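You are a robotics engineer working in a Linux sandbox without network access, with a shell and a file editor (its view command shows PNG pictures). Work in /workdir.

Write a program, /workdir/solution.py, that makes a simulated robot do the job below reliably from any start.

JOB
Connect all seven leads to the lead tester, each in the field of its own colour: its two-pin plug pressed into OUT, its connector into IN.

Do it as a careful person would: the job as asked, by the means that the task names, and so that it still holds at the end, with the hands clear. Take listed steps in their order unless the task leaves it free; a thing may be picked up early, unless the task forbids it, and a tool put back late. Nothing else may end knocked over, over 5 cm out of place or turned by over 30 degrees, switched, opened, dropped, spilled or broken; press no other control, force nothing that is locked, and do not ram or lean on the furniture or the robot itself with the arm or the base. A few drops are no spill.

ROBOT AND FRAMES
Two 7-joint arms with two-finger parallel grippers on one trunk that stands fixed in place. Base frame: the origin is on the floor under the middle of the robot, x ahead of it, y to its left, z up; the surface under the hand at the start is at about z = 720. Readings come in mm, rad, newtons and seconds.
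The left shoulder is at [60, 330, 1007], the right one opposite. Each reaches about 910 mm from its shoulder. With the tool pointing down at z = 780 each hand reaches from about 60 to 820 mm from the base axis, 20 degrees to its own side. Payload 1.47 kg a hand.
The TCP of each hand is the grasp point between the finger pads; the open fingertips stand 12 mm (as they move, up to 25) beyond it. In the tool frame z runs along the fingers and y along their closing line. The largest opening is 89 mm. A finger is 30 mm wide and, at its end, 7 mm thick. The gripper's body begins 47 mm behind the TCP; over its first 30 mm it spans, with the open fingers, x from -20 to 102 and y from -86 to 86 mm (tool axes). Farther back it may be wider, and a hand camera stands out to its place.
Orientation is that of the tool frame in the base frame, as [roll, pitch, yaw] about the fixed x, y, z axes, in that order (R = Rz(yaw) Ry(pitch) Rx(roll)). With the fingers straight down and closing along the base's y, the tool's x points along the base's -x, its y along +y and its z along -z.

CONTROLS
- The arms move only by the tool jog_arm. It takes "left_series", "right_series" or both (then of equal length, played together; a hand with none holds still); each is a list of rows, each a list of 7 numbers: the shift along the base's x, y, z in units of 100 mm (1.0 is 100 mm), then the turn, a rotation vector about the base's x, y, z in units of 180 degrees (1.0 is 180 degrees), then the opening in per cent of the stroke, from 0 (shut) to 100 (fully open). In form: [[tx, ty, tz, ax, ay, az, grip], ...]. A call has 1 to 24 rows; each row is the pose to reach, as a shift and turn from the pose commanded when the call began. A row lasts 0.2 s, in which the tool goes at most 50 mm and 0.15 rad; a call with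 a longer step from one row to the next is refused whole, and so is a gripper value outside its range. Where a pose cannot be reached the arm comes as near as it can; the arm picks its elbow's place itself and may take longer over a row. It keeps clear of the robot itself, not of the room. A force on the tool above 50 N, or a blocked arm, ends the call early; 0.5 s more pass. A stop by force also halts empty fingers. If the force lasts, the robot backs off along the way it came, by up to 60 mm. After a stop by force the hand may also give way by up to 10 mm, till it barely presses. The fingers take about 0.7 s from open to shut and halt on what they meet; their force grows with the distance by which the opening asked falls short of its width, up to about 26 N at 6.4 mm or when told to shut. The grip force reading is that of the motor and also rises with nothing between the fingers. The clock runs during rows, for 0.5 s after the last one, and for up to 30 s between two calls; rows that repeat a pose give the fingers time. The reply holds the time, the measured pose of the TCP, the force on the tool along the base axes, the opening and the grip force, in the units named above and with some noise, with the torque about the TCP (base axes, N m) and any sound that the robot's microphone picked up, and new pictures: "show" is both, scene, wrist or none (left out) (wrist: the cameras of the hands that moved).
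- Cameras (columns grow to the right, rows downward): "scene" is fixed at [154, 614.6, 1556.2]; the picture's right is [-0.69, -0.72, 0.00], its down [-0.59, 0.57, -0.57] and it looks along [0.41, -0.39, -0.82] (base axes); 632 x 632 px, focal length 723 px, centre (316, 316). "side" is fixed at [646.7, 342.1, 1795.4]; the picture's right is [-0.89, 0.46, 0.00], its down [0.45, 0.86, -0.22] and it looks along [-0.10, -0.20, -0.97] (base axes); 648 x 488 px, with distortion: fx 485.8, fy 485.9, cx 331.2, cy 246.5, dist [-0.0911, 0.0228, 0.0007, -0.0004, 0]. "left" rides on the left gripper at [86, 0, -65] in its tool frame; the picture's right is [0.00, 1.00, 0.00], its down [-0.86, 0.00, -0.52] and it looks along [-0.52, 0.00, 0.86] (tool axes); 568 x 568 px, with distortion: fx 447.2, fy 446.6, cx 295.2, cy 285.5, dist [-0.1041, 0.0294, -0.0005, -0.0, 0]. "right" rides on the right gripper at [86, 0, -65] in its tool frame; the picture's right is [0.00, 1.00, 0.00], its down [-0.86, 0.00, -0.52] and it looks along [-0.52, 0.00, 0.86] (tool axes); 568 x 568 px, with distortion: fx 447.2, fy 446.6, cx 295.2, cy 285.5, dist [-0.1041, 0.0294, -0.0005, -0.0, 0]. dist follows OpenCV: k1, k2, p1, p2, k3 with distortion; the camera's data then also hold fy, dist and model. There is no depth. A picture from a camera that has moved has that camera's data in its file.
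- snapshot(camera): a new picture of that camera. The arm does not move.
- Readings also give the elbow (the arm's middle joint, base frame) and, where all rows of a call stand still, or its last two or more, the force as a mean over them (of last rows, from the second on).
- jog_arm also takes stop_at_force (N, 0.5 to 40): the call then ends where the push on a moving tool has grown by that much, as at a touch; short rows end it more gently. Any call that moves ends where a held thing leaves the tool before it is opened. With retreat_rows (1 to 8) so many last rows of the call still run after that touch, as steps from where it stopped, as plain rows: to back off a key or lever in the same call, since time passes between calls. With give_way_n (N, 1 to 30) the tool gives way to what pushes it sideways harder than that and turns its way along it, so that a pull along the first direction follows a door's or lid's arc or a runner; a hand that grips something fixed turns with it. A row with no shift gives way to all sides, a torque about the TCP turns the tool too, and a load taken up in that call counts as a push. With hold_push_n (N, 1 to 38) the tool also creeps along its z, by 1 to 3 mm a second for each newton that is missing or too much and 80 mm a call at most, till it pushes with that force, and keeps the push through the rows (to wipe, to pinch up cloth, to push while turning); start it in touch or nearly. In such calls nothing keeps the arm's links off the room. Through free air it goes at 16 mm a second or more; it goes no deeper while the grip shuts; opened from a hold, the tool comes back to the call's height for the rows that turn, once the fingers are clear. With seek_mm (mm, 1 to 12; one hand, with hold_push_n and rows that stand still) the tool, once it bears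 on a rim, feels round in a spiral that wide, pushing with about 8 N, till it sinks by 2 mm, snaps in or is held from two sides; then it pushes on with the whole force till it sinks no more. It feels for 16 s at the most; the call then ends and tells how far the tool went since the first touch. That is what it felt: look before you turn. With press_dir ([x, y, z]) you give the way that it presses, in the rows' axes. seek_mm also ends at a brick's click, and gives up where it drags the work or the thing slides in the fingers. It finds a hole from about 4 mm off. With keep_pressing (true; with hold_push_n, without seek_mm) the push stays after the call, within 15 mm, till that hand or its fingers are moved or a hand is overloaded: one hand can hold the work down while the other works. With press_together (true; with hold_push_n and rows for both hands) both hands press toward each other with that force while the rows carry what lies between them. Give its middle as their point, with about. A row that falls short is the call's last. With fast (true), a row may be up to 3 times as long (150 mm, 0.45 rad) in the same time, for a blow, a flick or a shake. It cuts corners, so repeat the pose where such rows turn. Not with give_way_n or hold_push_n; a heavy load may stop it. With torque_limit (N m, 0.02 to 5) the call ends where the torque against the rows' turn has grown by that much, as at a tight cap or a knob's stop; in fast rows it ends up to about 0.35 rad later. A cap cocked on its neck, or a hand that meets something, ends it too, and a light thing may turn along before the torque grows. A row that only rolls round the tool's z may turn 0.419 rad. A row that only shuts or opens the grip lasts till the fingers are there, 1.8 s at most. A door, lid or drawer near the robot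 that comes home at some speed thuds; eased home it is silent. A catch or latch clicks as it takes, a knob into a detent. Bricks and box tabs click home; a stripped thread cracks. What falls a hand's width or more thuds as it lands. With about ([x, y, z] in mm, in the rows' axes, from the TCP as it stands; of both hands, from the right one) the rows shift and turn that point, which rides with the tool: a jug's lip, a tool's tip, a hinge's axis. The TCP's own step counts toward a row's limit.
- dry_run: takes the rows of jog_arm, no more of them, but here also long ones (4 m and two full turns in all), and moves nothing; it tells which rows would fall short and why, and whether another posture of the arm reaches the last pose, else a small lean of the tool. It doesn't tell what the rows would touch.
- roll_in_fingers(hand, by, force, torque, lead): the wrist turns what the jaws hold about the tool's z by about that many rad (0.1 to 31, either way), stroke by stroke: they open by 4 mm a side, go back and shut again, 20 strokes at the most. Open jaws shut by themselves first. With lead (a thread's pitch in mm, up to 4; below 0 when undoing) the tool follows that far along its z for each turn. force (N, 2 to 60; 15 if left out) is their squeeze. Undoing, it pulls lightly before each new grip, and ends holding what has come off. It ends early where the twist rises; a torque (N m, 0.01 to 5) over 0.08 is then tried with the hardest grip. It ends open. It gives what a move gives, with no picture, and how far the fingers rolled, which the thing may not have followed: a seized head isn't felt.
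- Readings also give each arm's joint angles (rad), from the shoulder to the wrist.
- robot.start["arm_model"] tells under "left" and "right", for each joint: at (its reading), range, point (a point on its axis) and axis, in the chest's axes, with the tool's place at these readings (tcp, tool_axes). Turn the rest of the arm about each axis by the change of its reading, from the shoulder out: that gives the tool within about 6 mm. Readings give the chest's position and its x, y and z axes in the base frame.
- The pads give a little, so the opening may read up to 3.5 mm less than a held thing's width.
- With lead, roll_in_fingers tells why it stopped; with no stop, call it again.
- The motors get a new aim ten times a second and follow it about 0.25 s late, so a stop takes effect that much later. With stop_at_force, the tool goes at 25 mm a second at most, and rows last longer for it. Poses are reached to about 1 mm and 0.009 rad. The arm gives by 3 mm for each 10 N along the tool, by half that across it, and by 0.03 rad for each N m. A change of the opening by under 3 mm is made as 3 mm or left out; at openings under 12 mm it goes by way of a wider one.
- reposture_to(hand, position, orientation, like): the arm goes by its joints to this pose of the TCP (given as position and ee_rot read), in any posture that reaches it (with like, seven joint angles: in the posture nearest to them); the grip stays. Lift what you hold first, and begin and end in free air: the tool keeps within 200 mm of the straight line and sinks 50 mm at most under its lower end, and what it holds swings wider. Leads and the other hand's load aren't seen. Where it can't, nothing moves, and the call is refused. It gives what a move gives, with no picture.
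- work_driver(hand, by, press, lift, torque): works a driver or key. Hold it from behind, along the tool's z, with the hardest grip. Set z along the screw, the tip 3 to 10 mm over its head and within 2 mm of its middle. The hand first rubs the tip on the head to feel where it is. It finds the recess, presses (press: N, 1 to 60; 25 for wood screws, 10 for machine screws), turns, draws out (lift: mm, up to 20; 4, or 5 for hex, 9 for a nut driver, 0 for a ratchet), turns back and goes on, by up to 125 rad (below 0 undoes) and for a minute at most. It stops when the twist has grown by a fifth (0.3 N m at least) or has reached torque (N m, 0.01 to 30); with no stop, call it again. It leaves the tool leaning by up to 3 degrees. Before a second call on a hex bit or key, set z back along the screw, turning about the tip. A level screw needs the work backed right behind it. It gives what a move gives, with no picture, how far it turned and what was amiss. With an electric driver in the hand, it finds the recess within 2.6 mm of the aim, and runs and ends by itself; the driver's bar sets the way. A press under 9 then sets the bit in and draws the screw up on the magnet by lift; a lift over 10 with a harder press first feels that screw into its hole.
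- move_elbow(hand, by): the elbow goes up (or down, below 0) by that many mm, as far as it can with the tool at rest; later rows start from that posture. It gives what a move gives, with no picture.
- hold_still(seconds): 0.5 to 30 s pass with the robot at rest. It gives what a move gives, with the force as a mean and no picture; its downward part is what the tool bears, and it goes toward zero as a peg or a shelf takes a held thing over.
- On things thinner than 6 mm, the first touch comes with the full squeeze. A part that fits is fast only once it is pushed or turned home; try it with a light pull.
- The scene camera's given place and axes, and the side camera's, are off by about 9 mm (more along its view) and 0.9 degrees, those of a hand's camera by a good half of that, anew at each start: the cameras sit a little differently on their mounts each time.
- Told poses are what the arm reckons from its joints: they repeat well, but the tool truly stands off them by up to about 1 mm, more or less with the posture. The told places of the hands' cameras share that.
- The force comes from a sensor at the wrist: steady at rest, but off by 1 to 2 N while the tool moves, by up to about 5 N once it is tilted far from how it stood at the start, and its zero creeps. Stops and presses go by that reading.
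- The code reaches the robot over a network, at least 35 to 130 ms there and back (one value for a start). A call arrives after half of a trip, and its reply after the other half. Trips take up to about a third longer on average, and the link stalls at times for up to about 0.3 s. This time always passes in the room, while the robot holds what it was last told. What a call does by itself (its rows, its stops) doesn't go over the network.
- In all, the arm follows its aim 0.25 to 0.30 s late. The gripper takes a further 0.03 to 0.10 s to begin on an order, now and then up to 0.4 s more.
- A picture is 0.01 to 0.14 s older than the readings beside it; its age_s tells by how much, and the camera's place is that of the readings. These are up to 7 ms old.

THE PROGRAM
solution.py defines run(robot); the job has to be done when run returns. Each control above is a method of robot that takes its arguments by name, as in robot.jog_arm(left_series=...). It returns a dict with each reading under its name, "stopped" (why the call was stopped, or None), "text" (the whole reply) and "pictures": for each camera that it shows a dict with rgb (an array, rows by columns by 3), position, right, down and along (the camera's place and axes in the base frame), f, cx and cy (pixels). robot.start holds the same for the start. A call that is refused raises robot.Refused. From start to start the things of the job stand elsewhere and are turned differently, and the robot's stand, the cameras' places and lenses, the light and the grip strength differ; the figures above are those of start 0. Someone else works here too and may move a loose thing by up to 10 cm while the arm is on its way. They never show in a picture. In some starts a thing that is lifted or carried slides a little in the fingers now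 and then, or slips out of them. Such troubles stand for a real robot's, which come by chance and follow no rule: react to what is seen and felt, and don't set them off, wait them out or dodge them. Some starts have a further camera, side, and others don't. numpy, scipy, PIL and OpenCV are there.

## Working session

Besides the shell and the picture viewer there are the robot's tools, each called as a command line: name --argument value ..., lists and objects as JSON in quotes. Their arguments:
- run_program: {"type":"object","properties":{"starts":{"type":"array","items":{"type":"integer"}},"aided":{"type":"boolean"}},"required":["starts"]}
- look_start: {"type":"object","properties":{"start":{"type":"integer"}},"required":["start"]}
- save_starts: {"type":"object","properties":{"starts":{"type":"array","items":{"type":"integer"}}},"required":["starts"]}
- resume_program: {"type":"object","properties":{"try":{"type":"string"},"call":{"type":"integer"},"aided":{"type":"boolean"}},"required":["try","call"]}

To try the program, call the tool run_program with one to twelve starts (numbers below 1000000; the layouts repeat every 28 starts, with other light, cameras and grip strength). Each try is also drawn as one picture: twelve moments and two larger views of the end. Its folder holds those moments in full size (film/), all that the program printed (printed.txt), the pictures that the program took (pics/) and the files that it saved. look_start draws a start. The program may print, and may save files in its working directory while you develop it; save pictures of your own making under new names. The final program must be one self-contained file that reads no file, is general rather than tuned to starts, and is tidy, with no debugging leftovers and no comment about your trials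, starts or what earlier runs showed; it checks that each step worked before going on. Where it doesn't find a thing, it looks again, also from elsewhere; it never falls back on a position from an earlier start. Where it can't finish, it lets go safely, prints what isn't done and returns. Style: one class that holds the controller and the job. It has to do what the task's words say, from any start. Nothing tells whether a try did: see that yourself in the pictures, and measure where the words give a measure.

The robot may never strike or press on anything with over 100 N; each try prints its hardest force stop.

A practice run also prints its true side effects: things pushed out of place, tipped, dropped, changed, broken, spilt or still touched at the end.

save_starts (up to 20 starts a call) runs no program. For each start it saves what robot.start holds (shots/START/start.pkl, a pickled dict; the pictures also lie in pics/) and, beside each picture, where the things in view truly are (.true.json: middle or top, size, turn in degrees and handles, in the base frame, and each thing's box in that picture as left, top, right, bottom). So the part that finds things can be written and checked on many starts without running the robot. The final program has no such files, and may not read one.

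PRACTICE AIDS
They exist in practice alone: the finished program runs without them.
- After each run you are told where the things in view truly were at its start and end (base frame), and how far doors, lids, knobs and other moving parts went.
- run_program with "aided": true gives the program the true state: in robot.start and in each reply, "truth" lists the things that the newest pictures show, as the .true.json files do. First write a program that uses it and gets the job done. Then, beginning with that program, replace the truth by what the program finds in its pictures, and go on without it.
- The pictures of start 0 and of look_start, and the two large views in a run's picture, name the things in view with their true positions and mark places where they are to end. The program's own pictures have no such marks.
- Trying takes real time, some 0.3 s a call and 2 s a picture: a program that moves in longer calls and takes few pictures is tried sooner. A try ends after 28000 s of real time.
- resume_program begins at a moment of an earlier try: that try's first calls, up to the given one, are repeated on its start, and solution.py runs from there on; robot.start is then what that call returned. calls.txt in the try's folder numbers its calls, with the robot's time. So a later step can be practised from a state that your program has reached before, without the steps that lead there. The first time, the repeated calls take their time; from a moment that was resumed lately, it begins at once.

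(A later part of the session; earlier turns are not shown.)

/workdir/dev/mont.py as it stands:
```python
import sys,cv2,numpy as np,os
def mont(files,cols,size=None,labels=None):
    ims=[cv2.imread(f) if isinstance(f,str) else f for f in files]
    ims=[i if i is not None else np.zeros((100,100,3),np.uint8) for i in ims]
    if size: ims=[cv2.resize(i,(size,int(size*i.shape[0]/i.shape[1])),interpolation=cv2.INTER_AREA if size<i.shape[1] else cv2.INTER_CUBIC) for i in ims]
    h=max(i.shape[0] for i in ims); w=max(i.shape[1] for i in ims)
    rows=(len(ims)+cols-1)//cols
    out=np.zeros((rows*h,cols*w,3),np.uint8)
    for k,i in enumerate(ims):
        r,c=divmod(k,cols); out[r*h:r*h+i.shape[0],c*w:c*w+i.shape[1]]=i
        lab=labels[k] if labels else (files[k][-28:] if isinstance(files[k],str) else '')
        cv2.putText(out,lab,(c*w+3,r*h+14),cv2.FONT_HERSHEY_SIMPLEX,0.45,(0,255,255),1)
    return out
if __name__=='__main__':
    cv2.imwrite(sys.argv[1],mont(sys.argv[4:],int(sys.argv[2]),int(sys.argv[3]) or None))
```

```bash
cd /workdir && cat src/e_see.py src/f_room.py; cat dev/xdev.py dev/e9.py dev/trace.py dev/last.sh dev/mk.sh dev/vw.py
```

```text
# ---------------------------------------------------------------- seeing the leads
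# Colours are taken relative to the bare table beside them: mean contrast() and the spread of its brightness.

TABLE_TINT = np.array([-0.45, -0.10, -0.01])
TINTS = {'grey': (-0.05, 0.10, 0.08, 0.20), 'green': (-0.45, -0.42, -0.08, 0.22), 'brown': (-0.55, 0.36, -0.22, 0.22),
         'blue': (-0.21, -0.25, 0.70, 0.22), 'white': (0.52, 0.08, 0.05, 0.16), 'red': (-0.37, 1.00, -0.46, 0.22),
         'black': (-0.85, 0.09, 0.08, 0.20), 'brass': (0.0, 0.24, -0.48, 0.35),
         'table': (0.0, 0.0, 0.0, 0.14), 'shadow': (-0.38, 0.0, 0.0, 0.22), 'sunlit': (0.35, 0.03, -0.07, 0.22),
         'casing': (-0.35, -0.16, 0.30, 0.30)}
DAYLIGHT = np.array([0.0, -0.022, 0.06])
# What a lead's plastic may pass for in a sheen or in shade, and how much that counts for it.
KIN = {'black': {'grey': 0.4}, 'grey': {'white': 0.1, 'black': -0.2}, 'white': {'grey': 0.2}, 'green': {},
       'brown': {'red': 0.1, 'black': -0.2}, 'red': {'brown': 0.2}, 'blue': {}}


def panel_white(view, tester):
    """Samples of contrast() on the plain rim of the tester's top."""
    pixels = project(view['pose'], apply(tester, grid(-79, 28, -120, 120, 1)[::107, ::48]))
    return list(sample(contrast(view['rgb']), pixels)[open_sight(view, pixels)])


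def cast_on_tester(view, tester):
    """For each pixel the depth at which it meets the tester (huge if it misses), and that point in its frame."""
    camera = (inverse(tester) @ view['pose']).astype(np.float32)
    rays = cv2.transform(RAYS, camera[:3, :3])
    rays[rays == 0] = 1e-9
    low, high = ((np.float32(corner) - camera[:3, 3]) / rays for corner in
                 ((TESTER_NEAR - 1, -TESTER_END - 1, -TESTER_HEIGHT), (TESTER_FAR + 1, TESTER_END + 1, 0)))
    enter, leave = np.minimum(low, high).max(-1), np.maximum(low, high).min(-1)
    depth = np.where((enter < leave) & (enter > 0), enter, np.float32(9999))
    return depth, camera[:3, 3] + rays * depth[..., None]


def table_shade(colours, bare, white):
    """The colour that the table has, or would have, at each pixel."""
    small, bare = (cv2.resize(a, None, fx=0.125, fy=0.125, interpolation=cv2.INTER_AREA)
                   for a in (colours, bare.astype(np.float32)))
    shade = np.zeros_like(small) + (white + TABLE_TINT).astype(np.float32)
    for blur, spread in ((14, (0.5, 0.06, 0.1)), (7, (0.3, 0.04, 0.07)), (4, (0.18, 0.03, 0.05))):
        weight = (bare * np.exp(-0.5 * (((small - shade) / spread) ** 2).sum(-1))).astype(np.float32)[..., None]
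        shade = ((cv2.GaussianBlur(small * weight, (0, 0), blur) + 0.01 * shade)
                 / (cv2.GaussianBlur(weight, (0, 0), blur)[..., None] + 0.01))
    return cv2.resize(shade, (SIZE, SIZE))


def unlikeness(tint, name):
    """Squared distance of each pixel's tint from a material's, in units of its spread."""
    *mean, spread = TINTS[name]
    hue = np.array([0, mean[1], mean[2]])
    cover = (np.diag([spread, 0.025, 0.03]) ** 2 + np.diag([0, 1, 1]) * (0.08 ** 2 * hue @ hue)
             + 0.05 * np.outer(hue, hue) + np.outer(DAYLIGHT, DAYLIGHT))
    whiten = np.linalg.cholesky(np.linalg.inv(cover)).T
    return cv2.transform(cv2.transform(tint, np.c_[whiten, -whiten @ mean]) ** 2, np.ones((1, 3)))


def classify(view, tester, white):
    """Adds to a view each pixel's material, how sure that is, and where the tester shows."""
    smooth = cv2.GaussianBlur(view['rgb'].astype(np.float32), (0, 0), 0.9)
    colours = contrast(smooth)
    view['depth'], view['hit'] = cast_on_tester(view, tester)
    tint = colours - table_shade(colours, (view['blind'] == 0) & (view['depth'] > 9000), white)
    apart = {name: unlikeness(tint, name) for name in TINTS}
    apart['white'] -= np.clip((smooth[..., 1] - 205) / 3, 0, 8) * (tint[..., 0] > 0.15)
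    table = np.stack([*apart.values(), np.full((SIZE, SIZE), 14, np.float32)])
    best, second = np.partition(table, 1, axis=0)[:2]
    view['evidence'] = {name: np.clip((np.where(apart[name] == best, second, best) - apart[name]) * 20, -100, 100)
                        .astype(np.int8) for name in (*FIELDS, 'brass')}
    view['bare'] = ((np.minimum(np.minimum(apart['table'], apart['shadow']), apart['sunlit']) == best)
                    & (colours[..., 1] < white[1]))
    return view


def sight(view, colour, known=()):
    """Two maps from -1 to 1 (0: can't tell): does a pixel show this lead's plastic, and does it show brass?

    Known parts, given as (kind, pose), are blanked out."""
    plastic, brass = (view['evidence'][name].astype(np.float32) / 100 for name in (colour, 'brass'))
    brass = np.maximum(brass, np.minimum(plastic, -0.01))
    for name, worth in KIN[colour].items():
        plastic = np.where(view['evidence'][name] > -20, np.maximum(plastic, worth), plastic)
    own_field = np.abs(view['hit'][..., 1] - socket_place(colour, 'plug')[1]) < 24
    alike = (view['depth'] < 9000) & (view['hit'][..., 2] > -4) & (own_field | (colour in ('white', 'grey')))
    maps = np.stack([np.where(alike, np.minimum(plastic, 0.1), plastic), brass], -1)
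    for kind, part in known:
        maps[cv2.dilate(covered(view, *part_blocks(kind, part)), np.ones((5, 5), np.uint8)) > 0] = -0.3
    maps[view['blind'] > 0] = 0
    return {'view': view, 'maps': maps, 'matrix': LENS @ inverse(view['pose'])[:3], 'eye': view['pose'][:3, 3]}


def sights_of(sights, place):
    """The sights that show a place, less the pixels in which the tester stands before it."""
    out = []
    for s in sights:
        u, v, depth = s['matrix'] @ np.append(place, 1)
        if depth > 40 and -15 < min(u, v) / depth and max(u, v) / depth < SIZE + 15:
            out.append(dict(s, maps=s['maps'] * (s['view']['depth'] > depth - 25)[..., None], scale=FOCUS / depth))
    return out


def softened(sights, blur):
    return [dict(s, maps=cv2.GaussianBlur(s['maps'], (0, 0), blur * s['scale'])) for s in sights]


def look_up(maps, homogeneous):
    depth = np.maximum(homogeneous[..., 2, :], 1.0)
    return cv2.remap(maps, homogeneous[..., 0, :] / depth, homogeneous[..., 1, :] / depth, cv2.INTER_LINEAR)


def pose_scores(sights, skin, poses):
    """The evidence (mm2) within the part's outline, summed over the sights, for each of many poses."""
    points, areas, brass = skin
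    corners = np.vstack([points.T, np.ones(len(points))]).astype(np.float32)
    facets = np.vstack([areas.T, -(points * areas).sum(1)]).astype(np.float32)
    total = np.zeros(len(poses))
    for s in sights:
        eye = np.einsum('nji,nj->ni', poses[:, :3, :3], s['eye'] - poses[:, :3, 3])
        shown = np.maximum(np.c_[eye, np.ones(len(eye))].astype(np.float32) @ facets, 0)
        values = look_up(s['maps'], ((s['matrix'] @ poses).astype(np.float32).reshape(-1, 4) @ corners)
                         .reshape(len(poses), 3, -1))
        total += (shown * np.where(brass, 1.5 * values[..., 1], values[..., 0])).sum(1) / np.linalg.norm(eye, axis=1)
    bottom = (poses[:, 2].astype(np.float32) @ corners).min(1)
    return total - 8.0 * len(sights) * np.maximum(TABLE - 1 - bottom, 0) ** 2


def many_moves(sixes):
    out = np.tile(np.eye(4), (len(sixes), 1, 1))
    out[:, :3, :3], out[:, :3, 3] = Rotation.from_rotvec(sixes[:, 3:]).as_matrix(), sixes[:, :3]
    return out


def climb(sights, skin, part, spread, rounds, count, stiffness=0.0):
    """Score and pose of the best fit near a pose, by a random search that narrows; spread is in the part's frame."""
    random = np.random.default_rng(0)
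    mean, shape = np.zeros(6), np.eye(6)
    for _ in range(rounds):
        half = random.standard_normal((count // 2, 6)) @ np.linalg.cholesky(shape).T
        tries = mean + np.vstack([half, -half])
        scores = pose_scores(sights, skin, part @ many_moves(tries * spread)) - stiffness * (tries ** 2).sum(1)
        best = tries[np.argsort(-scores)[:count // 6]]
        shape = 0.3 * shape + 0.7 * (best - mean).T @ (best - mean) / len(best) + 1e-6 * np.eye(6)
        mean = best.mean(0)
    part = part @ small_move(mean * spread)
    return pose_scores(sights, skin, part[None])[0], part


def likeness(sights, kind, part):
    """How well a pose explains the pictures: up to 1, high where the outline is filled and stands free."""
    sums, counts = np.zeros(3), np.zeros(3)
    blocks = list(zip(part_blocks(kind, part), PIECES[kind]))
    for s in sights:
        body, pins = (covered(s['view'], *(block for block, piece in blocks if piece[3] == made_of)) > 0
                      for made_of in ('plastic', 'brass'))
        away = cv2.distanceTransform((~(body | pins)).astype(np.uint8), cv2.DIST_L2, 3)
        ring = (away > 1.5 * s['scale']) & (away < 5 * s['scale'])
        for k, values in enumerate((s['maps'][body, 0], -s['maps'][ring, 0], s['maps'][pins & ~body, 1])):
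            sums[k] += values.sum()
            counts[k] += np.count_nonzero(values)
    fill, free, pins = sums / (counts + 30)
    return min(fill, fill / 2 + free - 0.5) + (0.4 * min(pins - 0.3, 0) if kind == 'plug' else 0)


def lumps(sights, places, count):
    """Those of the places at which the sights show a lump of the lead's colour."""
    votes, seen = np.zeros(len(places)), np.zeros(len(places))
    corners = np.pad(np.vstack([places.T, np.ones(len(places))]), ((0, 0), (0, -len(places) % 1000)), mode='edge')
    for s in sights:
        known = (s['maps'][..., 0] != 0).astype(np.float32)
        scale = FOCUS / max(1.2 * (s['eye'][2] - TABLE), 180)
        inner, outer = (cv2.GaussianBlur(s['maps'][..., 0] + known, (0, 0), 5.5 * scale),
                        cv2.blur(s['maps'][..., 0] + known, (int(90 * scale),) * 2))
        at = (s['matrix'] @ corners).astype(np.float32)
        lump, known, depth = look_up(np.stack([inner - outer, known, s['view']['depth']], -1),
                                     at.reshape(3, -1, 1000).swapaxes(0, 1)).reshape(-1, 3)[:len(places)].T
        known = known * (depth > at[2, :len(places)] - 5)
        votes += lump * known
        seen += known
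    votes, found = votes / (seen + 0.7), []
    while len(found) < count and votes.max() > 0.15:
        found.append(places[np.argmax(votes)])
        votes[np.linalg.norm(places - found[-1], axis=1) < 24] = 0
    return found


def fit_part(sights, kind, place, lying):
    """The best pose of a part near a place: lying flat on the table, or turned in any way."""
    sights = sights_of(sights, place)
    freedom = np.array([1, 1, 0, 0, 0, 1]) if lying else np.ones(6)
    sixes = np.c_[np.random.default_rng(0).normal(0, 3, (1200, 3)), Rotation.random(1200, random_state=0).as_rotvec()]
    if lying:
        place, sixes[:, 5] = np.append(place[:2], TABLE + LYING[kind]), np.linspace(0, 2 * np.pi, len(sixes))
    seeds = pose(place) @ many_moves(sixes[::4 if lying else 1] * freedom) @ pose(X * 4)
    soft = softened(sights, 2.0)
    seeds = list(seeds[np.argsort(-pose_scores(soft, SKINS[kind][0], seeds))[:3 if lying else 9]])
    seeds += [part @ pose(-8 * X, turn(Z * np.pi)) for part in seeds[:2]]
    fits = [climb(soft, SKINS[kind][0], part, freedom * (3, 3, 3, 0.4, 0.2, 0.2), 5, 60) for part in seeds]
    sharp = softened(sights, 0.8)
    fits = [climb(sharp, SKINS[kind][1], part, freedom * (1, 1, 1, 0.15, 0.06, 0.06), 5 if lying else 9, 72)
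            for _, part in sorted(fits, key=lambda fit: -fit[0])[:2 if lying else 3]]
    score, part = max(fits, key=lambda fit: fit[0])
    return {'pose': part, 'score': score, 'lying': lying, 'likeness': likeness(sights, kind, part)}


# ---------------------------------------------------------------- the room
# An obstacle is a block: (pose of its middle, half sizes).

def block(frame, x0, x1, y0, y1, z0, z1):
    low, high = np.array([(x0, y0, z0), (x1, y1, z1)], float)
    return frame @ pose((low + high) / 2), (high - low) / 2


def packed(blocks):
    return np.array([inverse(frame)[:3] for frame, _ in blocks]), np.array([half for _, half in blocks])


def clearance(balls, obstacles):
    """The least distance between balls and packed blocks; below 0 where they cut."""
    frames, halves = obstacles
    beyond = np.abs(frames[:, :, :3] @ balls[:, :3].T + frames[:, :, 3:]) - halves[..., None]
    return (np.sqrt((np.maximum(beyond, 0) ** 2).sum(1)) + np.minimum(beyond.max(1), 0) - balls[:, 3]).min()


def walls(left):
    """The table, the wall on its left, the shelf over its far side and the robot's mast."""
    return [block(np.eye(4), *sides) for sides in (
        (-200, 1500, -1500, 1500, 0, TABLE), (-500, 1500, left, 1500, 0, 2500),
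        (700, 1500, -1500, 1500, 1340, 2500), (-200, -20, -70, 70, 0, 1800))]


def map_table(views, tester, parts, step=5.0):
    """The table's near edge, its left edge, and blocks round the other things that stand on it."""
    plane = grid(100, 1150, -800, 900, step) + Z * TABLE
    bare, seen = np.zeros((2,) + plane.shape[:2], bool)
    for view in views:
        pixels = project(view['pose'], plane)
        shown = open_sight(view, pixels) & (sample(view['depth'], pixels) > 9000)
        bare |= shown & (sample(view['bare'].astype(np.uint8), pixels) > 0)
        seen |= shown
    _, pieces, stats, _ = cv2.connectedComponentsWithStats(cv2.erode(bare.astype(np.uint8), np.ones((3, 3))), connectivity=4)
    x, y = plane[pieces == 1 + np.argmax(stats[1:, 4])][:, :2].T
    near, far, left = np.percentile(x, 0.2), np.percentile(x, 99.8), np.percentile(y[x > 350], 99.7)
    rest = seen & ~bare & (plane[..., 0] > near + 20) & (plane[..., 0] < far - 20) & (plane[..., 1] < left - 20)
    local = apply(inverse(tester), plane)
    rest &= (np.abs(local[..., 0] + 24) > 90) | (np.abs(local[..., 1]) > TESTER_END + 30)
    for part in parts:
        rest &= np.linalg.norm(plane - part[:3, 3], axis=-1) > 45
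    rest = cv2.morphologyEx(rest.astype(np.uint8), cv2.MORPH_OPEN, np.ones((4, 4)))
    things = []
    for outline in cv2.findContours(rest, cv2.RETR_EXTERNAL, cv2.CHAIN_APPROX_SIMPLE)[0]:
        points = plane[outline[:, 0, 1], outline[:, 0, 0], :2].astype(np.float32)
        middle, sides, degrees = cv2.minAreaRect(points)
        a, b = np.array(sides) / 2 + 8
        things.append(block(flat_pose(*middle, TABLE, np.radians(degrees)), -a, a, -b, b, 0, min(20 + 1.4 * min(a, b), 220)))
    return near, left, things

import time,pickle,builtins,traceback,os
_log=open('log.txt','w')
np.set_printoptions(precision=1,suppress=True,linewidth=250)
def log(*a): builtins.print(*a,file=_log,flush=True)
def P(T): return f"{T[:3,3]} x={np.round(T[:3,0]*100).astype(int)} z={np.round(T[:3,2]*100).astype(int)}"
def brief(a):
    if isinstance(a,np.ndarray) and a.shape==(4,4): return '<'+P(a)+'>'
    if isinstance(a,dict):
        if 'likeness' in a: return f"fit(like={a['likeness']:.2f} score={a['score']:.0f} lying={a['lying']} {P(a['pose'])})"
        return 'view' if 'rgb' in a else 'plan('+a['hand']+' pick '+P(a['pick'])+' grip '+P(a['grip'])+f" w={a['width']} cost={a['cost']:.1f}"+(' place '+str(a['place']) if 'place' in a else '')+')'
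    if isinstance(a,(list,tuple)):
        if len(a) and isinstance(a[0],dict) and 'rgb' in a[0]: return f'{len(a)}views'
        if len(a) and isinstance(a[0],tuple) and len(a[0])==3 and isinstance(a[0][0],list): return 'legs'
        return '('+','.join(map(brief,a))+')'
    if isinstance(a,float): return f'{a:.2f}'
    if isinstance(a,np.ndarray) and a.size>20: return 'array'
    return str(a)
class Spy:
    def __init__(s,robot,n=0): s.r=robot; s.n=n; s.start=robot.start; s.Refused=robot.Refused; s.truth={}; s.t0=time.time()
    def __getattr__(s,name):
        def call(**kw):
            t=time.time(); s.n+=1
            try: r=getattr(s.r,name)(**kw)
            except s.r.Refused as e: log(f'#{s.n} {name} REFUSED {e}'); raise
            if r.get('truth'): s.truth={x['name']:x for x in r['truth']}
            h=kw.get('hand') or ('left' if 'left_series' in kw else 'right' if 'right_series' in kw else None)
            if h and name!='dry_run':
                extra=[l for l in r['text'].split('\n') if not l.startswith(('left','right','chest','time_s'))]
                log(f"    #{s.n} {name[:3]} {h[0]} n={len(kw.get(h+'_series',[]))} t={r['time_s']:.0f} real={time.time()-t:.1f}/{time.time()-s.t0:.0f} p={r[h+'_position']} F={r[h+'_ft_force']} gap={r[h+'_finger_gap']} q={r[h+'_joint angles']}",*extra)
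            return r
        return call
def traced(cls,*names):
    for name in names:
        def wrap(f,name=name):
            def g(s,*a,**k):
                log(f'>{name}',*map(brief,a)); t=time.time()
                try: r=f(s,*a,**k)
                except Setback as e: log(f'<{name} SETBACK {e}'); raise
                if r is not None: log(f'<{name}',brief(r),f'[{time.time()-t:.1f}s]')
                return r
            return g
        if hasattr(cls,name): setattr(cls,name,wrap(getattr(cls,name)))
_look=LeadJob.look
def look(s,hand):
    v=_look(s,hand); n=s.robot.n
    pickle.dump({**{k:v[k] for k in ('rgb','outside','told','pose','hand','tool','gap')},'truth':list(s.robot.truth.values()),'tester':s.tester,'white':s.whites.get(hand)},open(f'v{n:03d}_{hand[0]}.pkl','wb'))
    c=getattr(s,'_colour',None)
    log(f'    #{n} look {hand}',*[f"{k}:{t['centre']} yaw {t['yaw']} tilt {t.get('tilt')}" for k in ('plug','connector') for t in [s.robot.truth.get(f'{c} lead {k}')] if t])
    return v
LeadJob.look=look
SKIP=('robot','now','chains','recent')
def keep(s): pickle.dump({k:v for k,v in vars(s).items() if k not in SKIP},open(f'state{s.robot.n:03d}.pkl','wb')); log(f'STATE {s.robot.n}')
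_put=LeadJob.advance
def advance(s,colour):
    s._colour=colour; keep(s); return _put(s,colour)
LeadJob.advance=advance
exec(open('/workdir/dev/trace.py').read())
def resumed(robot,d,n):
    j=LeadJob(Spy(robot,n)); vars(j).update(pickle.load(open(f'/workdir/runs/{d}/state{n:03d}.pkl','rb')))
    j.chains={h:arm_chain(pickle.load(open(f"/workdir/shots/{int(d.split('start')[1])%28}/start.pkl",'rb')) if 'arm_model' not in robot.start else robot.start,h) for h in HANDS}
    return j
def stock(j):
    log('tester',P(j.tester),{h:brief(m) for h,m in j.mounts.items()})
    for e,p in j.loose.items(): log(e,P(p))
def run(robot):
    j=resumed(robot,'012_start0',37)
    for c in ('brown','blue','white','green','red','black','grey'):
        for k in range(7):
            if (c,'connector') in j.seated: break
            try: j.advance(c)
            except Setback as e: pass
            except Exception: log(traceback.format_exc()); return
        else: return
    j.view_of('left',apply(j.tester,(-30,0,60)),(0.8,0,-1),420)
traced(LeadJob,'best_fits','locate','take','press_in','advance','take_stock')
d=$(ls -dt runs/* | head -1); echo $d; cut -c1-${W:-230} $d/log.txt | grep -v "${X:-xxxx}" | tail -${N:-100}; python3 dev/vw.py $d "$@"
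cat src/[a-m]*.py dev/xdev.py $1 > solution.py
import sys; sys.path.insert(0,'/workdir/dev')
import pickle,glob,os,cv2
from mont import mont
d=sys.argv[1]; cols=int(sys.argv[2]); size=int(sys.argv[3])
fs=sorted(glob.glob(d+'/v*.pkl'))
if len(sys.argv)>4:
    sel=[]
    for a in sys.argv[4:]:
        if a[0].isdigit():
            lo,hi=(a.split('-')+[a])[:2]; sel+=[f for f in fs if int(lo)<=int(os.path.basename(f)[1:].split('_')[0])<=int(hi)]
        else: sel+=[f for f in fs if a in os.path.basename(f)]
    fs=sel
import numpy as np
def im(f):
    a=pickle.load(open(f,'rb'))['rgb']; return (255*(a/255.)**0.8).astype(np.uint8)[...,::-1].copy()
cv2.imwrite('/workdir/view/a.png',mont([im(f) for f in fs],cols,size,[os.path.basename(f)[:-4] for f in fs]))
```

```bash
cd /workdir && sh dev/mk.sh dev/e9.py && ls runs | tail -5
```

```text
009_start0
010_start0
011_start0
012_start0
013_start0
```

resume_program --try "011_start0" --call 37 --aided true

```text
start 0: the program ran to its end; ended at 117 s after 40 calls; force stops 0; side effects: none; picture: runs/014_start0/film.png
truly, at the start (base frame, mm): black lead middle [629.0, -224.0, 723.0]; black lead plug middle [604.0, -115.0, 727.0], turned 0.0 degrees; black lead connector middle [656.0, -117.0, 727.0], turned 0.0 degrees; red lead middle [720.0, 462.0, 723.0]; red lead plug middle [767.0, 360.0, 727.0], turned -142.0 degrees; red lead connector middle [806.0, 393.0, 727.0], turned -142.0 degrees; white lead middle [477.0, -208.0, 723.0]; white lead plug middle [449.0, -100.0, 727.0], turned 1.0 degrees; white lead connector middle [501.0, -101.0, 727.0], turned 1.0 degrees; blue lead middle [368.0, 503.0, 723.0]; blue lead plug middle [403.0, 397.0, 727.0], turned -148.0 degrees; blue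 lead connector middle [447.0, 426.0, 727.0], turned -148.0 degrees; brown lead middle [802.0, 78.0, 723.0]; brown lead plug middle [758.0, 181.0, 727.0], turned 10.0 degrees; brown lead connector middle [809.0, 188.0, 727.0], turned 10.0 degrees; green lead middle [695.0, 386.0, 723.0]
truly, at the end (base frame, mm): black lead middle [629.0, -224.0, 723.0]; black lead plug middle [604.0, -115.0, 727.0], turned 0.0 degrees; black lead connector middle [656.0, -117.0, 727.0], turned 0.0 degrees; red lead middle [720.0, 462.0, 723.0]; red lead plug middle [767.0, 360.0, 727.0], turned -142.0 degrees; red lead connector middle [806.0, 393.0, 727.0], turned -142.0 degrees; white lead middle [477.0, -208.0, 723.0]; white lead plug middle [449.0, -100.0, 727.0], turned 1.0 degrees; white lead connector middle [501.0, -101.0, 727.0], turned 1.0 degrees; blue lead middle [368.0, 503.0, 723.0]; blue lead plug middle [403.0, 397.0, 727.0], turned -148.0 degrees; blue lead connector middle [447.0, 426.0, 727.0], turned -148.0 degrees; brown lead middle [802.0, 78.0, 723.0]; brown lead plug middle [758.0, 181.0, 727.0], turned 10.0 degrees; brown lead connector middle [809.0, 188.0, 727.0], turned 10.0 degrees; green lead middle [695.0, 386.0, 723.0]
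```

```bash
cd /workdir && cat runs/014_start0/log.txt | cut -c1-260 | tail -40; cat dev/why.py dev/k3.py dev/lib.py
```

```text
    #60 jog l n=3 t=88 real=0.5/14 p=[779.6, 191.1, 1022.4] F=[-0.3, -0.4, 0.0] gap=88.9 q=[-0.218, 0.857, 0.361, 0.929, 0.625, 1.23, -1.606]
<advance SETBACK it has moved
>advance brown
STATE 60
>take (brown,plug) plan(left pick [803.1 198.6 764.9] x=[ 18 -90  40] z=[ 22 -37 -91] grip [ -3. -31.   0.] x=[100   0   0] z=[  0 100   0] w=15.0 cost=15.7 place [413.5 117.1 727.4])
    #61 jog l n=5 t=91 real=0.6/15 p=[794.1, 196.9, 834.7] F=[-0.2, -0.3, -0.2] gap=88.9 q=[0.023, 0.962, 0.126, 1.087, 0.333, 0.869, -1.454]
    #62 look left plug:[758.0, 181.0, 727.0] yaw 10.0 tilt 90 connector:[809.0, 188.0, 727.0] yaw 10.0 tilt 90
>best_fits 1views (brown,plug) array 2
<best_fits (fit(like=0.71 score=502 lying=False [809.5 182.9 749.9] x=[ 10 -73  67] z=[-99 -13   1]),fit(like=0.65 score=548 lying=False [810.3 182.  739.5] x=[ 17 -87  46] z=[-99 -14   9])) [0.2s]
<take SETBACK it has moved
    #63 jog l n=1 t=92 real=0.2/16 p=[794.3, 196.9, 835.0] F=[-0.1, -0.3, -0.3] gap=88.9 q=[0.021, 0.962, 0.126, 1.086, 0.333, 0.869, -1.454]
    #64 jog l n=4 t=94 real=0.3/17 p=[786.7, 195.7, 894.7] F=[-0.1, -0.4, -0.1] gap=88.9 q=[0.019, 0.859, 0.124, 1.094, 0.319, 0.956, -1.414]
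    #65 jog l n=3 t=95 real=0.3/17 p=[767.2, 199.2, 1022.8] F=[0.3, -0.5, -0.5] gap=88.9 q=[0.009, 0.726, 0.127, 0.963, 0.286, 1.21, -1.323]
<advance SETBACK it has moved
>advance brown
STATE 65
>take (brown,plug) plan(left pick [805.7 193.8 764.6] x=[-17  91 -38] z=[ 16 -35 -92] grip [  1.4 -18.6   0. ] x=[-94 -34   0] z=[-34  94   0] w=15.0 cost=10.8 place [413.5 117.1 727.4])
    #66 jog l n=20 t=100 real=1.0/18 p=[795.4, 192.8, 859.0] F=[0.0, -0.5, 0.0] gap=88.9 q=[0.225, 1.011, -0.267, 0.92, 0.632, 1.091, 1.21]
    #67 jog l n=3 t=102 real=0.5/19 p=[799.3, 191.7, 834.9] F=[-0.1, -0.5, -0.1] gap=88.9 q=[0.229, 1.075, -0.295, 0.876, 0.689, 1.089, 1.597]
    #68 look left plug:[758.0, 181.0, 727.0] yaw 10.0 tilt 90 connector:[809.0, 188.0, 727.0] yaw 10.0 tilt 90
>best_fits 1views (brown,plug) array 2
<best_fits (fit(like=0.75 score=343 lying=False [803.2 212.8 751.5] x=[-29  59  75] z=[-96 -19 -22]),fit(like=0.41 score=482 lying=False [806.8 202.7 738.2] x=[-12  89  44] z=[-99 -13   1])) [0.2s]
<take SETBACK it has moved
    #69 jog l n=1 t=103 real=0.2/20 p=[799.3, 191.8, 834.6] F=[-0.1, -0.3, -0.2] gap=88.9 q=[0.229, 1.077, -0.295, 0.876, 0.689, 1.089, 1.597]
    #70 jog l n=3 t=105 real=0.3/20 p=[793.9, 191.3, 894.2] F=[-0.1, -0.3, -0.4] gap=88.9 q=[0.23, 0.991, -0.307, 0.862, 0.658, 1.18, 1.642]
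    #71 jog l n=3 t=106 real=0.3/20 p=[755.1, 199.5, 1019.0] F=[0.1, -0.4, -1.4] gap=88.9 q=[0.248, 0.749, -0.335, 0.929, 0.599, 1.346, 1.703]
<advance SETBACK it has moved
>advance brown
STATE 71
>take (brown,plug) plan(left pick [797.3 195.5 764.8] x=[ 19 -83 -52] z=[ 32  55 -77] grip [  1.4 -22.6   0. ] x=[-94 -34   0] z=[-34  94   0] w=15.0 cost=13.3 place [413.5 117.1 727.4])
    #72 rep l n=0 t=110 real=0.9/21 p=[742.0, 201.7, 1036.7] F=[-0.1, -0.1, -0.4] gap=88.9 q=[0.534, 0.728, -0.253, 0.993, -0.532, 1.337, -1.018]
    #73 jog l n=5 t=112 real=0.5/22 p=[770.8, 195.7, 830.1] F=[-0.1, -0.4, -0.5] gap=88.9 q=[0.501, 1.014, -0.243, 1.065, -0.565, 1.038, -0.808]
    #74 look left plug:[758.0, 181.0, 727.0] yaw 10.0 tilt 90 connector:[809.0, 188.0, 727.0] yaw 10.0 tilt 90
>best_fits 1views (brown,plug) array 2
<best_fits (fit(like=0.57 score=416 lying=False [807.7 176.4 735.3] x=[ -5 -97  25] z=[74 13 66]),fit(like=0.55 score=397 lying=False [806.1 177.5 736.3] x=[-10 -95  30] z=[-66 -17 -73])) [0.2s]
<take SETBACK it has moved
    #75 jog l n=1 t=114 real=0.4/23 p=[770.9, 195.7, 829.3] F=[0.0, -0.4, -0.6] gap=88.9 q=[0.501, 1.016, -0.243, 1.065, -0.565, 1.037, -0.806]
    #76 jog l n=3 t=116 real=0.3/23 p=[747.8, 197.2, 884.9] F=[0.0, -0.3, -0.5] gap=88.9 q=[0.559, 0.843, -0.286, 1.22, -0.552, 1.054, -0.829]
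    #77 jog l n=4 t=117 real=0.4/24 p=[737.8, 198.0, 1037.0] F=[-0.1, -0.3, 0.0] gap=88.9 q=[0.555, 0.716, -0.272, 1.014, -0.522, 1.332, -1.014]
<advance SETBACK it has moved
WHY=[]
def rehearse(chain, joints, legs):
    start = arm_at(chain, joints)[0]
    for li,(targets, gap, obstacles) in enumerate(legs):
        for si,goal in enumerate(steps(start, targets)):
            before = joints
            joints, at, points = follow(chain, joints, goal)
            if not has_arrived(chain, joints, at, goal): WHY.append(f'leg{li}.{si} reach {goal[:3,3].round()} q={joints.round(2).tolist()} err={np.abs(at-goal)[:3].max():.1f}'); return None
            if np.abs(joints - before).max() > 0.5: WHY.append(f'leg{li}.{si} jump {goal[:3,3].round()} q={joints.round(2).tolist()}'); return None
            balls=np.vstack([hand_at(goal, gap), link_balls(points)])
            if clearance(balls, obstacles) < 0:
                k=int(np.argmin([clearance(balls,(obstacles[0][i:i+1],obstacles[1][i:i+1])) for i in range(len(obstacles[0]))]))
                b=int(np.argmin([clearance(balls[i:i+1],(obstacles[0][k:k+1],obstacles[1][k:k+1])) for i in range(len(balls))]))
                F=obstacles[0][k]; WHY.append(f'leg{li}.{si} touch {goal[:3,3].round()} block{k} at {(-F[:,:3].T@F[:,3]).round()} half {obstacles[1][k].round()} ball{b}/{len(balls)} {balls[b].round()} by {clearance(balls, obstacles):.1f}'); return None
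        start = targets[-1]
    WHY.append('ok')
    return joints
import sys; sys.path.insert(0,'dev')
import lib
from lib import *
exec(open('dev/why.py').read(),vars(lib)); WHY=lib.WHY
import time
class R:
    start=pickle.load(open('shots/0/start.pkl','rb'))
j=LeadJob(R); vars(j).update(pickle.load(open('runs/012_start0/state037.pkl','rb')))
for c in ('brown','blue','white','green','red','black','grey'):
    e=(c,'plug'); t=time.time(); p=j.plan_seating(e,j.loose[e]) or j.plan_moving(e,j.loose[e])
    print(c,p and (p['hand'],p['pick'][:3,2],len(p['route']),p.get('place',np.eye(4))[:2,[3,0]].T),time.time()-t)
    if not p: print('\n'.join(WHY[-30:]))
    WHY.clear(); j.seated|={(c,'plug'),(c,'connector')}; del j.loose[e],j.loose[c,'connector']
import pickle,glob,sys,os,json
for f in sorted(glob.glob('/workdir/src/[a-m]*.py')): exec(compile(open(f).read(),f,'exec'))
sys.path.insert(0,'/workdir/dev')
from mont import mont
CAMT=pose([86,0,-65],np.array([[0,1,0],[-0.8572,0,-0.515],[-0.515,0,0.8572]]).T)
def startview(s,h):
    d=pickle.load(open(f'/workdir/shots/{s}/start.pkl','rb'))
    return make_view(d['pictures'][h],h,pose(d[h+'_position'],Rotation.from_euler('xyz',d[h+'_ee_rot']).as_matrix()),d[h+'_finger_gap'],np.eye(4))
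def convert(v,m):
    if 'dist' not in v: return mounted(v,m)
    t=v['told']; p={'rgb':v['rgb'],'position':t[:3,3],'right':t[:3,0],'down':t[:3,1],'along':t[:3,2],'f':v['f'][0],'fy':v['f'][1],'cx':v['c'][0],'cy':v['c'][1],'dist':v['dist']}
    w=make_view(p,v['hand'],v['tool'],v['gap'],m); w['truth']=v.get('truth'); w['name']=v['name']; return w
def save(f,rgb): cv2.imwrite(f,np.ascontiguousarray(rgb[...,::-1]))
np.set_printoptions(precision=2,suppress=True,linewidth=200)
def loadrun(d,cal=None):
    T,m=pickle.load(open((cal or d)+'/cal.pkl','rb')); vs=[]
    for f in sorted(glob.glob(d+'/v*.pkl')):
        v=pickle.load(open(f,'rb')); v['name']=os.path.basename(f)[:-4]
        if v['hand'] in HANDS: vs.append(convert(v,m[v['hand']]))
    return T,vs
def truthpose(v,colour,kind):
    tr={t['name']:t for t in v['truth']}
    t=tr.get(f'{colour} lead {kind}')
    if t is None: return None
    a=np.radians(t['yaw']+90); d=np.array([np.cos(a),np.sin(a),0])
    if d@(np.array(t['centre'])-tr[colour+' lead']['centre'])<0: a+=np.pi
    return flat_pose(t['centre'][0],t['centre'][1],720+LYING[kind],a)
def partmask(v,T,kind,k=1,org=(0,0),shape=None):
    m=np.zeros(shape or (640*k,640*k),np.uint8)
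    for sec,sq,off,mat in PIECES[kind]:
        for a,b in zip(sec[:-1],sec[1:]):
            an=np.linspace(0,2*np.pi,33); r=np.stack([np.cos(an),np.sin(an)],1); r/=np.linalg.norm(r,sq,axis=1,keepdims=True)
            p=np.vstack([np.c_[np.full(33,s[0]),r[:,0]*s[1]+off,r[:,1]*s[2]] for s in (a,b)])
            px=(project(v['pose'],apply(T,p))-org+0.5)*k-0.5
            cv2.fillConvexPoly(m,cv2.convexHull(np.round(px).astype(np.int32)),2 if mat=='brass' else 1)
    return m
def crop(v,T,kind,size=300,img=None,half=45,line=True):
    c=project(v['pose'],T[:3,3]); r=int(half*447/np.linalg.norm(T[:3,3]-v['pose'][:3,3])); k=4
    org=np.round(c-r); src=v['rgb'] if img is None else img
    im=cv2.warpAffine(src,np.array([[k,0,-org[0]*k+(k-1)/2],[0,k,-org[1]*k+(k-1)/2]]),(2*r*k,2*r*k),flags=cv2.INTER_CUBIC)
    if img is None: im=(255*(im/255.)**0.75).astype(np.uint8)
    if line:
        m=partmask(v,T,kind,k,org,im.shape[:2]); cs,_=cv2.findContours((m>0).astype(np.uint8),cv2.RETR_LIST,cv2.CHAIN_APPROX_NONE)
        cv2.drawContours(im,cs,-1,(255,255,0),max(1,int(2*r*k/size*0.8)))
    return cv2.resize(im,(size,size),interpolation=cv2.INTER_AREA)
def tiles(ims,cols,f='/workdir/view/a.png'):
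    while len(ims)%cols: ims.append(np.zeros_like(ims[0]))
    save(f,np.vstack([np.hstack(ims[i:i+cols]) for i in range(0,len(ims),cols)]))
def prep(d,cal=None,calviews=slice(8,16)):
    T,vs=loadrun(d,cal); cv=loadrun(cal)[1] if cal else vs[calviews]
    for h in HANDS:
        w=np.median(sum([panel_white(v,T) for v in cv if v['hand']==h],[]),0)
        for v in vs:
            if v['hand']==h: v['white']=w
    return T,vs
PAL={'grey':(150,150,150),'green':(0,200,0),'brown':(140,70,20),'blue':(40,80,255),'white':(255,255,255),'red':(255,0,0),'black':(0,0,0)}
def labels(v,T):
    out=np.zeros(v['rgb'].shape,np.float32)+(70,100,90)
    for c in FIELDS:
        e=sight(cl(v,T),c)['maps']; a=np.clip(e[...,:1]*0.5+0.5,0,1)*(e[...,:1]!=0); out=out*(1-a)+a*PAL[c]
    a=np.clip(e[...,1:],0,1); out=out*(1-a)+a*(255,220,0)
    return out.astype(np.uint8)
def perr(P,Q):
    D=inverse(Q)@P
    if D[2,2]<0: D=D@pose(axes=turn(X*np.pi))
    return np.r_[D[:3,3],np.degrees(turn_vector(D))]

def cl(v,T): return v if 'evidence' in v else classify(v,T,v['white'])
```

```bash
cd /workdir && cat runs/014_start0/log.txt | cut -c1-260 | head -24; python3 dev/vw.py runs/014_start0 3 420
```

```text
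>advance brown
STATE 37
>take (brown,plug) plan(left pick [758.5 177.5 745.8] x=[-14  99   0] z=[   0    0 -100] grip [-3.   0.  18.3] x=[100   0   0] z=[   0    0 -100] w=28.0 cost=2.5 place [413.5 117.1 727.4])
    #38 rep r n=0 t=51 real=0.4/1 p=[202.0, -417.3, 1120.9] F=[0.2, 0.3, 0.2] gap=88.9 q=[-0.557, -1.058, -0.002, 2.354, 0.005, 1.798, -2.004]
    #39 jog l n=20 t=56 real=1.1/2 p=[633.5, 233.9, 1014.1] F=[-0.2, -0.6, 0.0] gap=88.9 q=[-0.349, 0.068, 0.504, 1.993, 0.075, 0.658, 0.817]
    #40 jog l n=13 t=59 real=1.0/3 p=[758.2, 177.2, 815.9] F=[0.7, -0.2, -0.8] gap=88.9 q=[0.103, 1.154, 0.302, 0.709, -0.284, 1.307, 2.021]
    #41 look left plug:[758.0, 181.0, 727.0] yaw 10.0 tilt 90 connector:[809.0, 188.0, 727.0] yaw 10.0 tilt 90
>best_fits 1views (brown,plug) array 2
<best_fits (fit(like=0.42 score=479 lying=False [801.3 202.2 743.1] x=[-24  79  56] z=[97 17 18]),fit(like=0.36 score=499 lying=False [803.1 201.4 739.3] x=[-24  86  46] z=[97 19 14])) [0.2s]
<take SETBACK it has moved
    #42 jog l n=1 t=60 real=0.3/4 p=[758.3, 177.4, 816.1] F=[0.1, -0.2, 0.0] gap=88.9 q=[0.103, 1.15, 0.302, 0.714, -0.284, 1.304, 2.021]
    #43 jog l n=3 t=62 real=0.3/4 p=[758.2, 177.2, 876.2] F=[0.0, -0.2, -0.4] gap=88.9 q=[0.145, 1.178, 0.286, 0.482, -0.264, 1.496, 1.993]
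    #44 jog l n=4 t=64 real=0.6/5 p=[689.5, 192.4, 1011.3] F=[-0.1, -0.1, -0.1] gap=88.9 q=[-0.009, 0.688, 0.408, 0.984, -0.255, 1.511, 2.046]
<advance SETBACK it has moved
>advance brown
STATE 44
>take (brown,plug) plan(left pick [796.4 188.5 763. ] x=[ 16 -95 -26] z=[ 26  30 -92] grip [  1.4 -24.6   0. ] x=[-94 -34   0] z=[-34  94   0] w=15.0 cost=12.8 place [413.5 117.1 727.4])
    #45 rep l n=0 t=68 real=1.0/6 p=[737.1, 193.9, 1029.6] F=[0.1, -0.5, -0.3] gap=88.9 q=[0.435, 0.686, -0.216, 0.991, -0.229, 1.307, -1.124]
    #46 jog l n=5 t=71 real=0.7/7 p=[776.6, 187.4, 831.8] F=[-0.2, -0.2, -0.4] gap=88.9 q=[0.401, 0.981, -0.195, 1.045, -0.251, 0.979, -1.009]
    #47 look left plug:[758.0, 181.0, 727.0] yaw 10.0 tilt 90 connector:[809.0, 188.0, 727.0] yaw 10.0 tilt 90
>best_fits 1views (brown,plug) array 2
<best_fits (fit(like=0.62 score=464 lying=False [807.4 177.7 740. ] x=[  8 -88  47] z=[-99 -13  -8]),fit(like=0.62 score=498 lying=False [808.5 177.9 735.8] x=[ 14 -94  32] z=[99 16  5])) [0.2s]
<take SETBACK it has moved
    #48 jog l n=1 t=73 real=0.4/8 p=[775.0, 187.2, 830.1] F=[-0.2, 0.0, -0.1] gap=88.9 q=[0.405, 0.976, -0.197, 1.058, -0.253, 0.972, -1.005]
```

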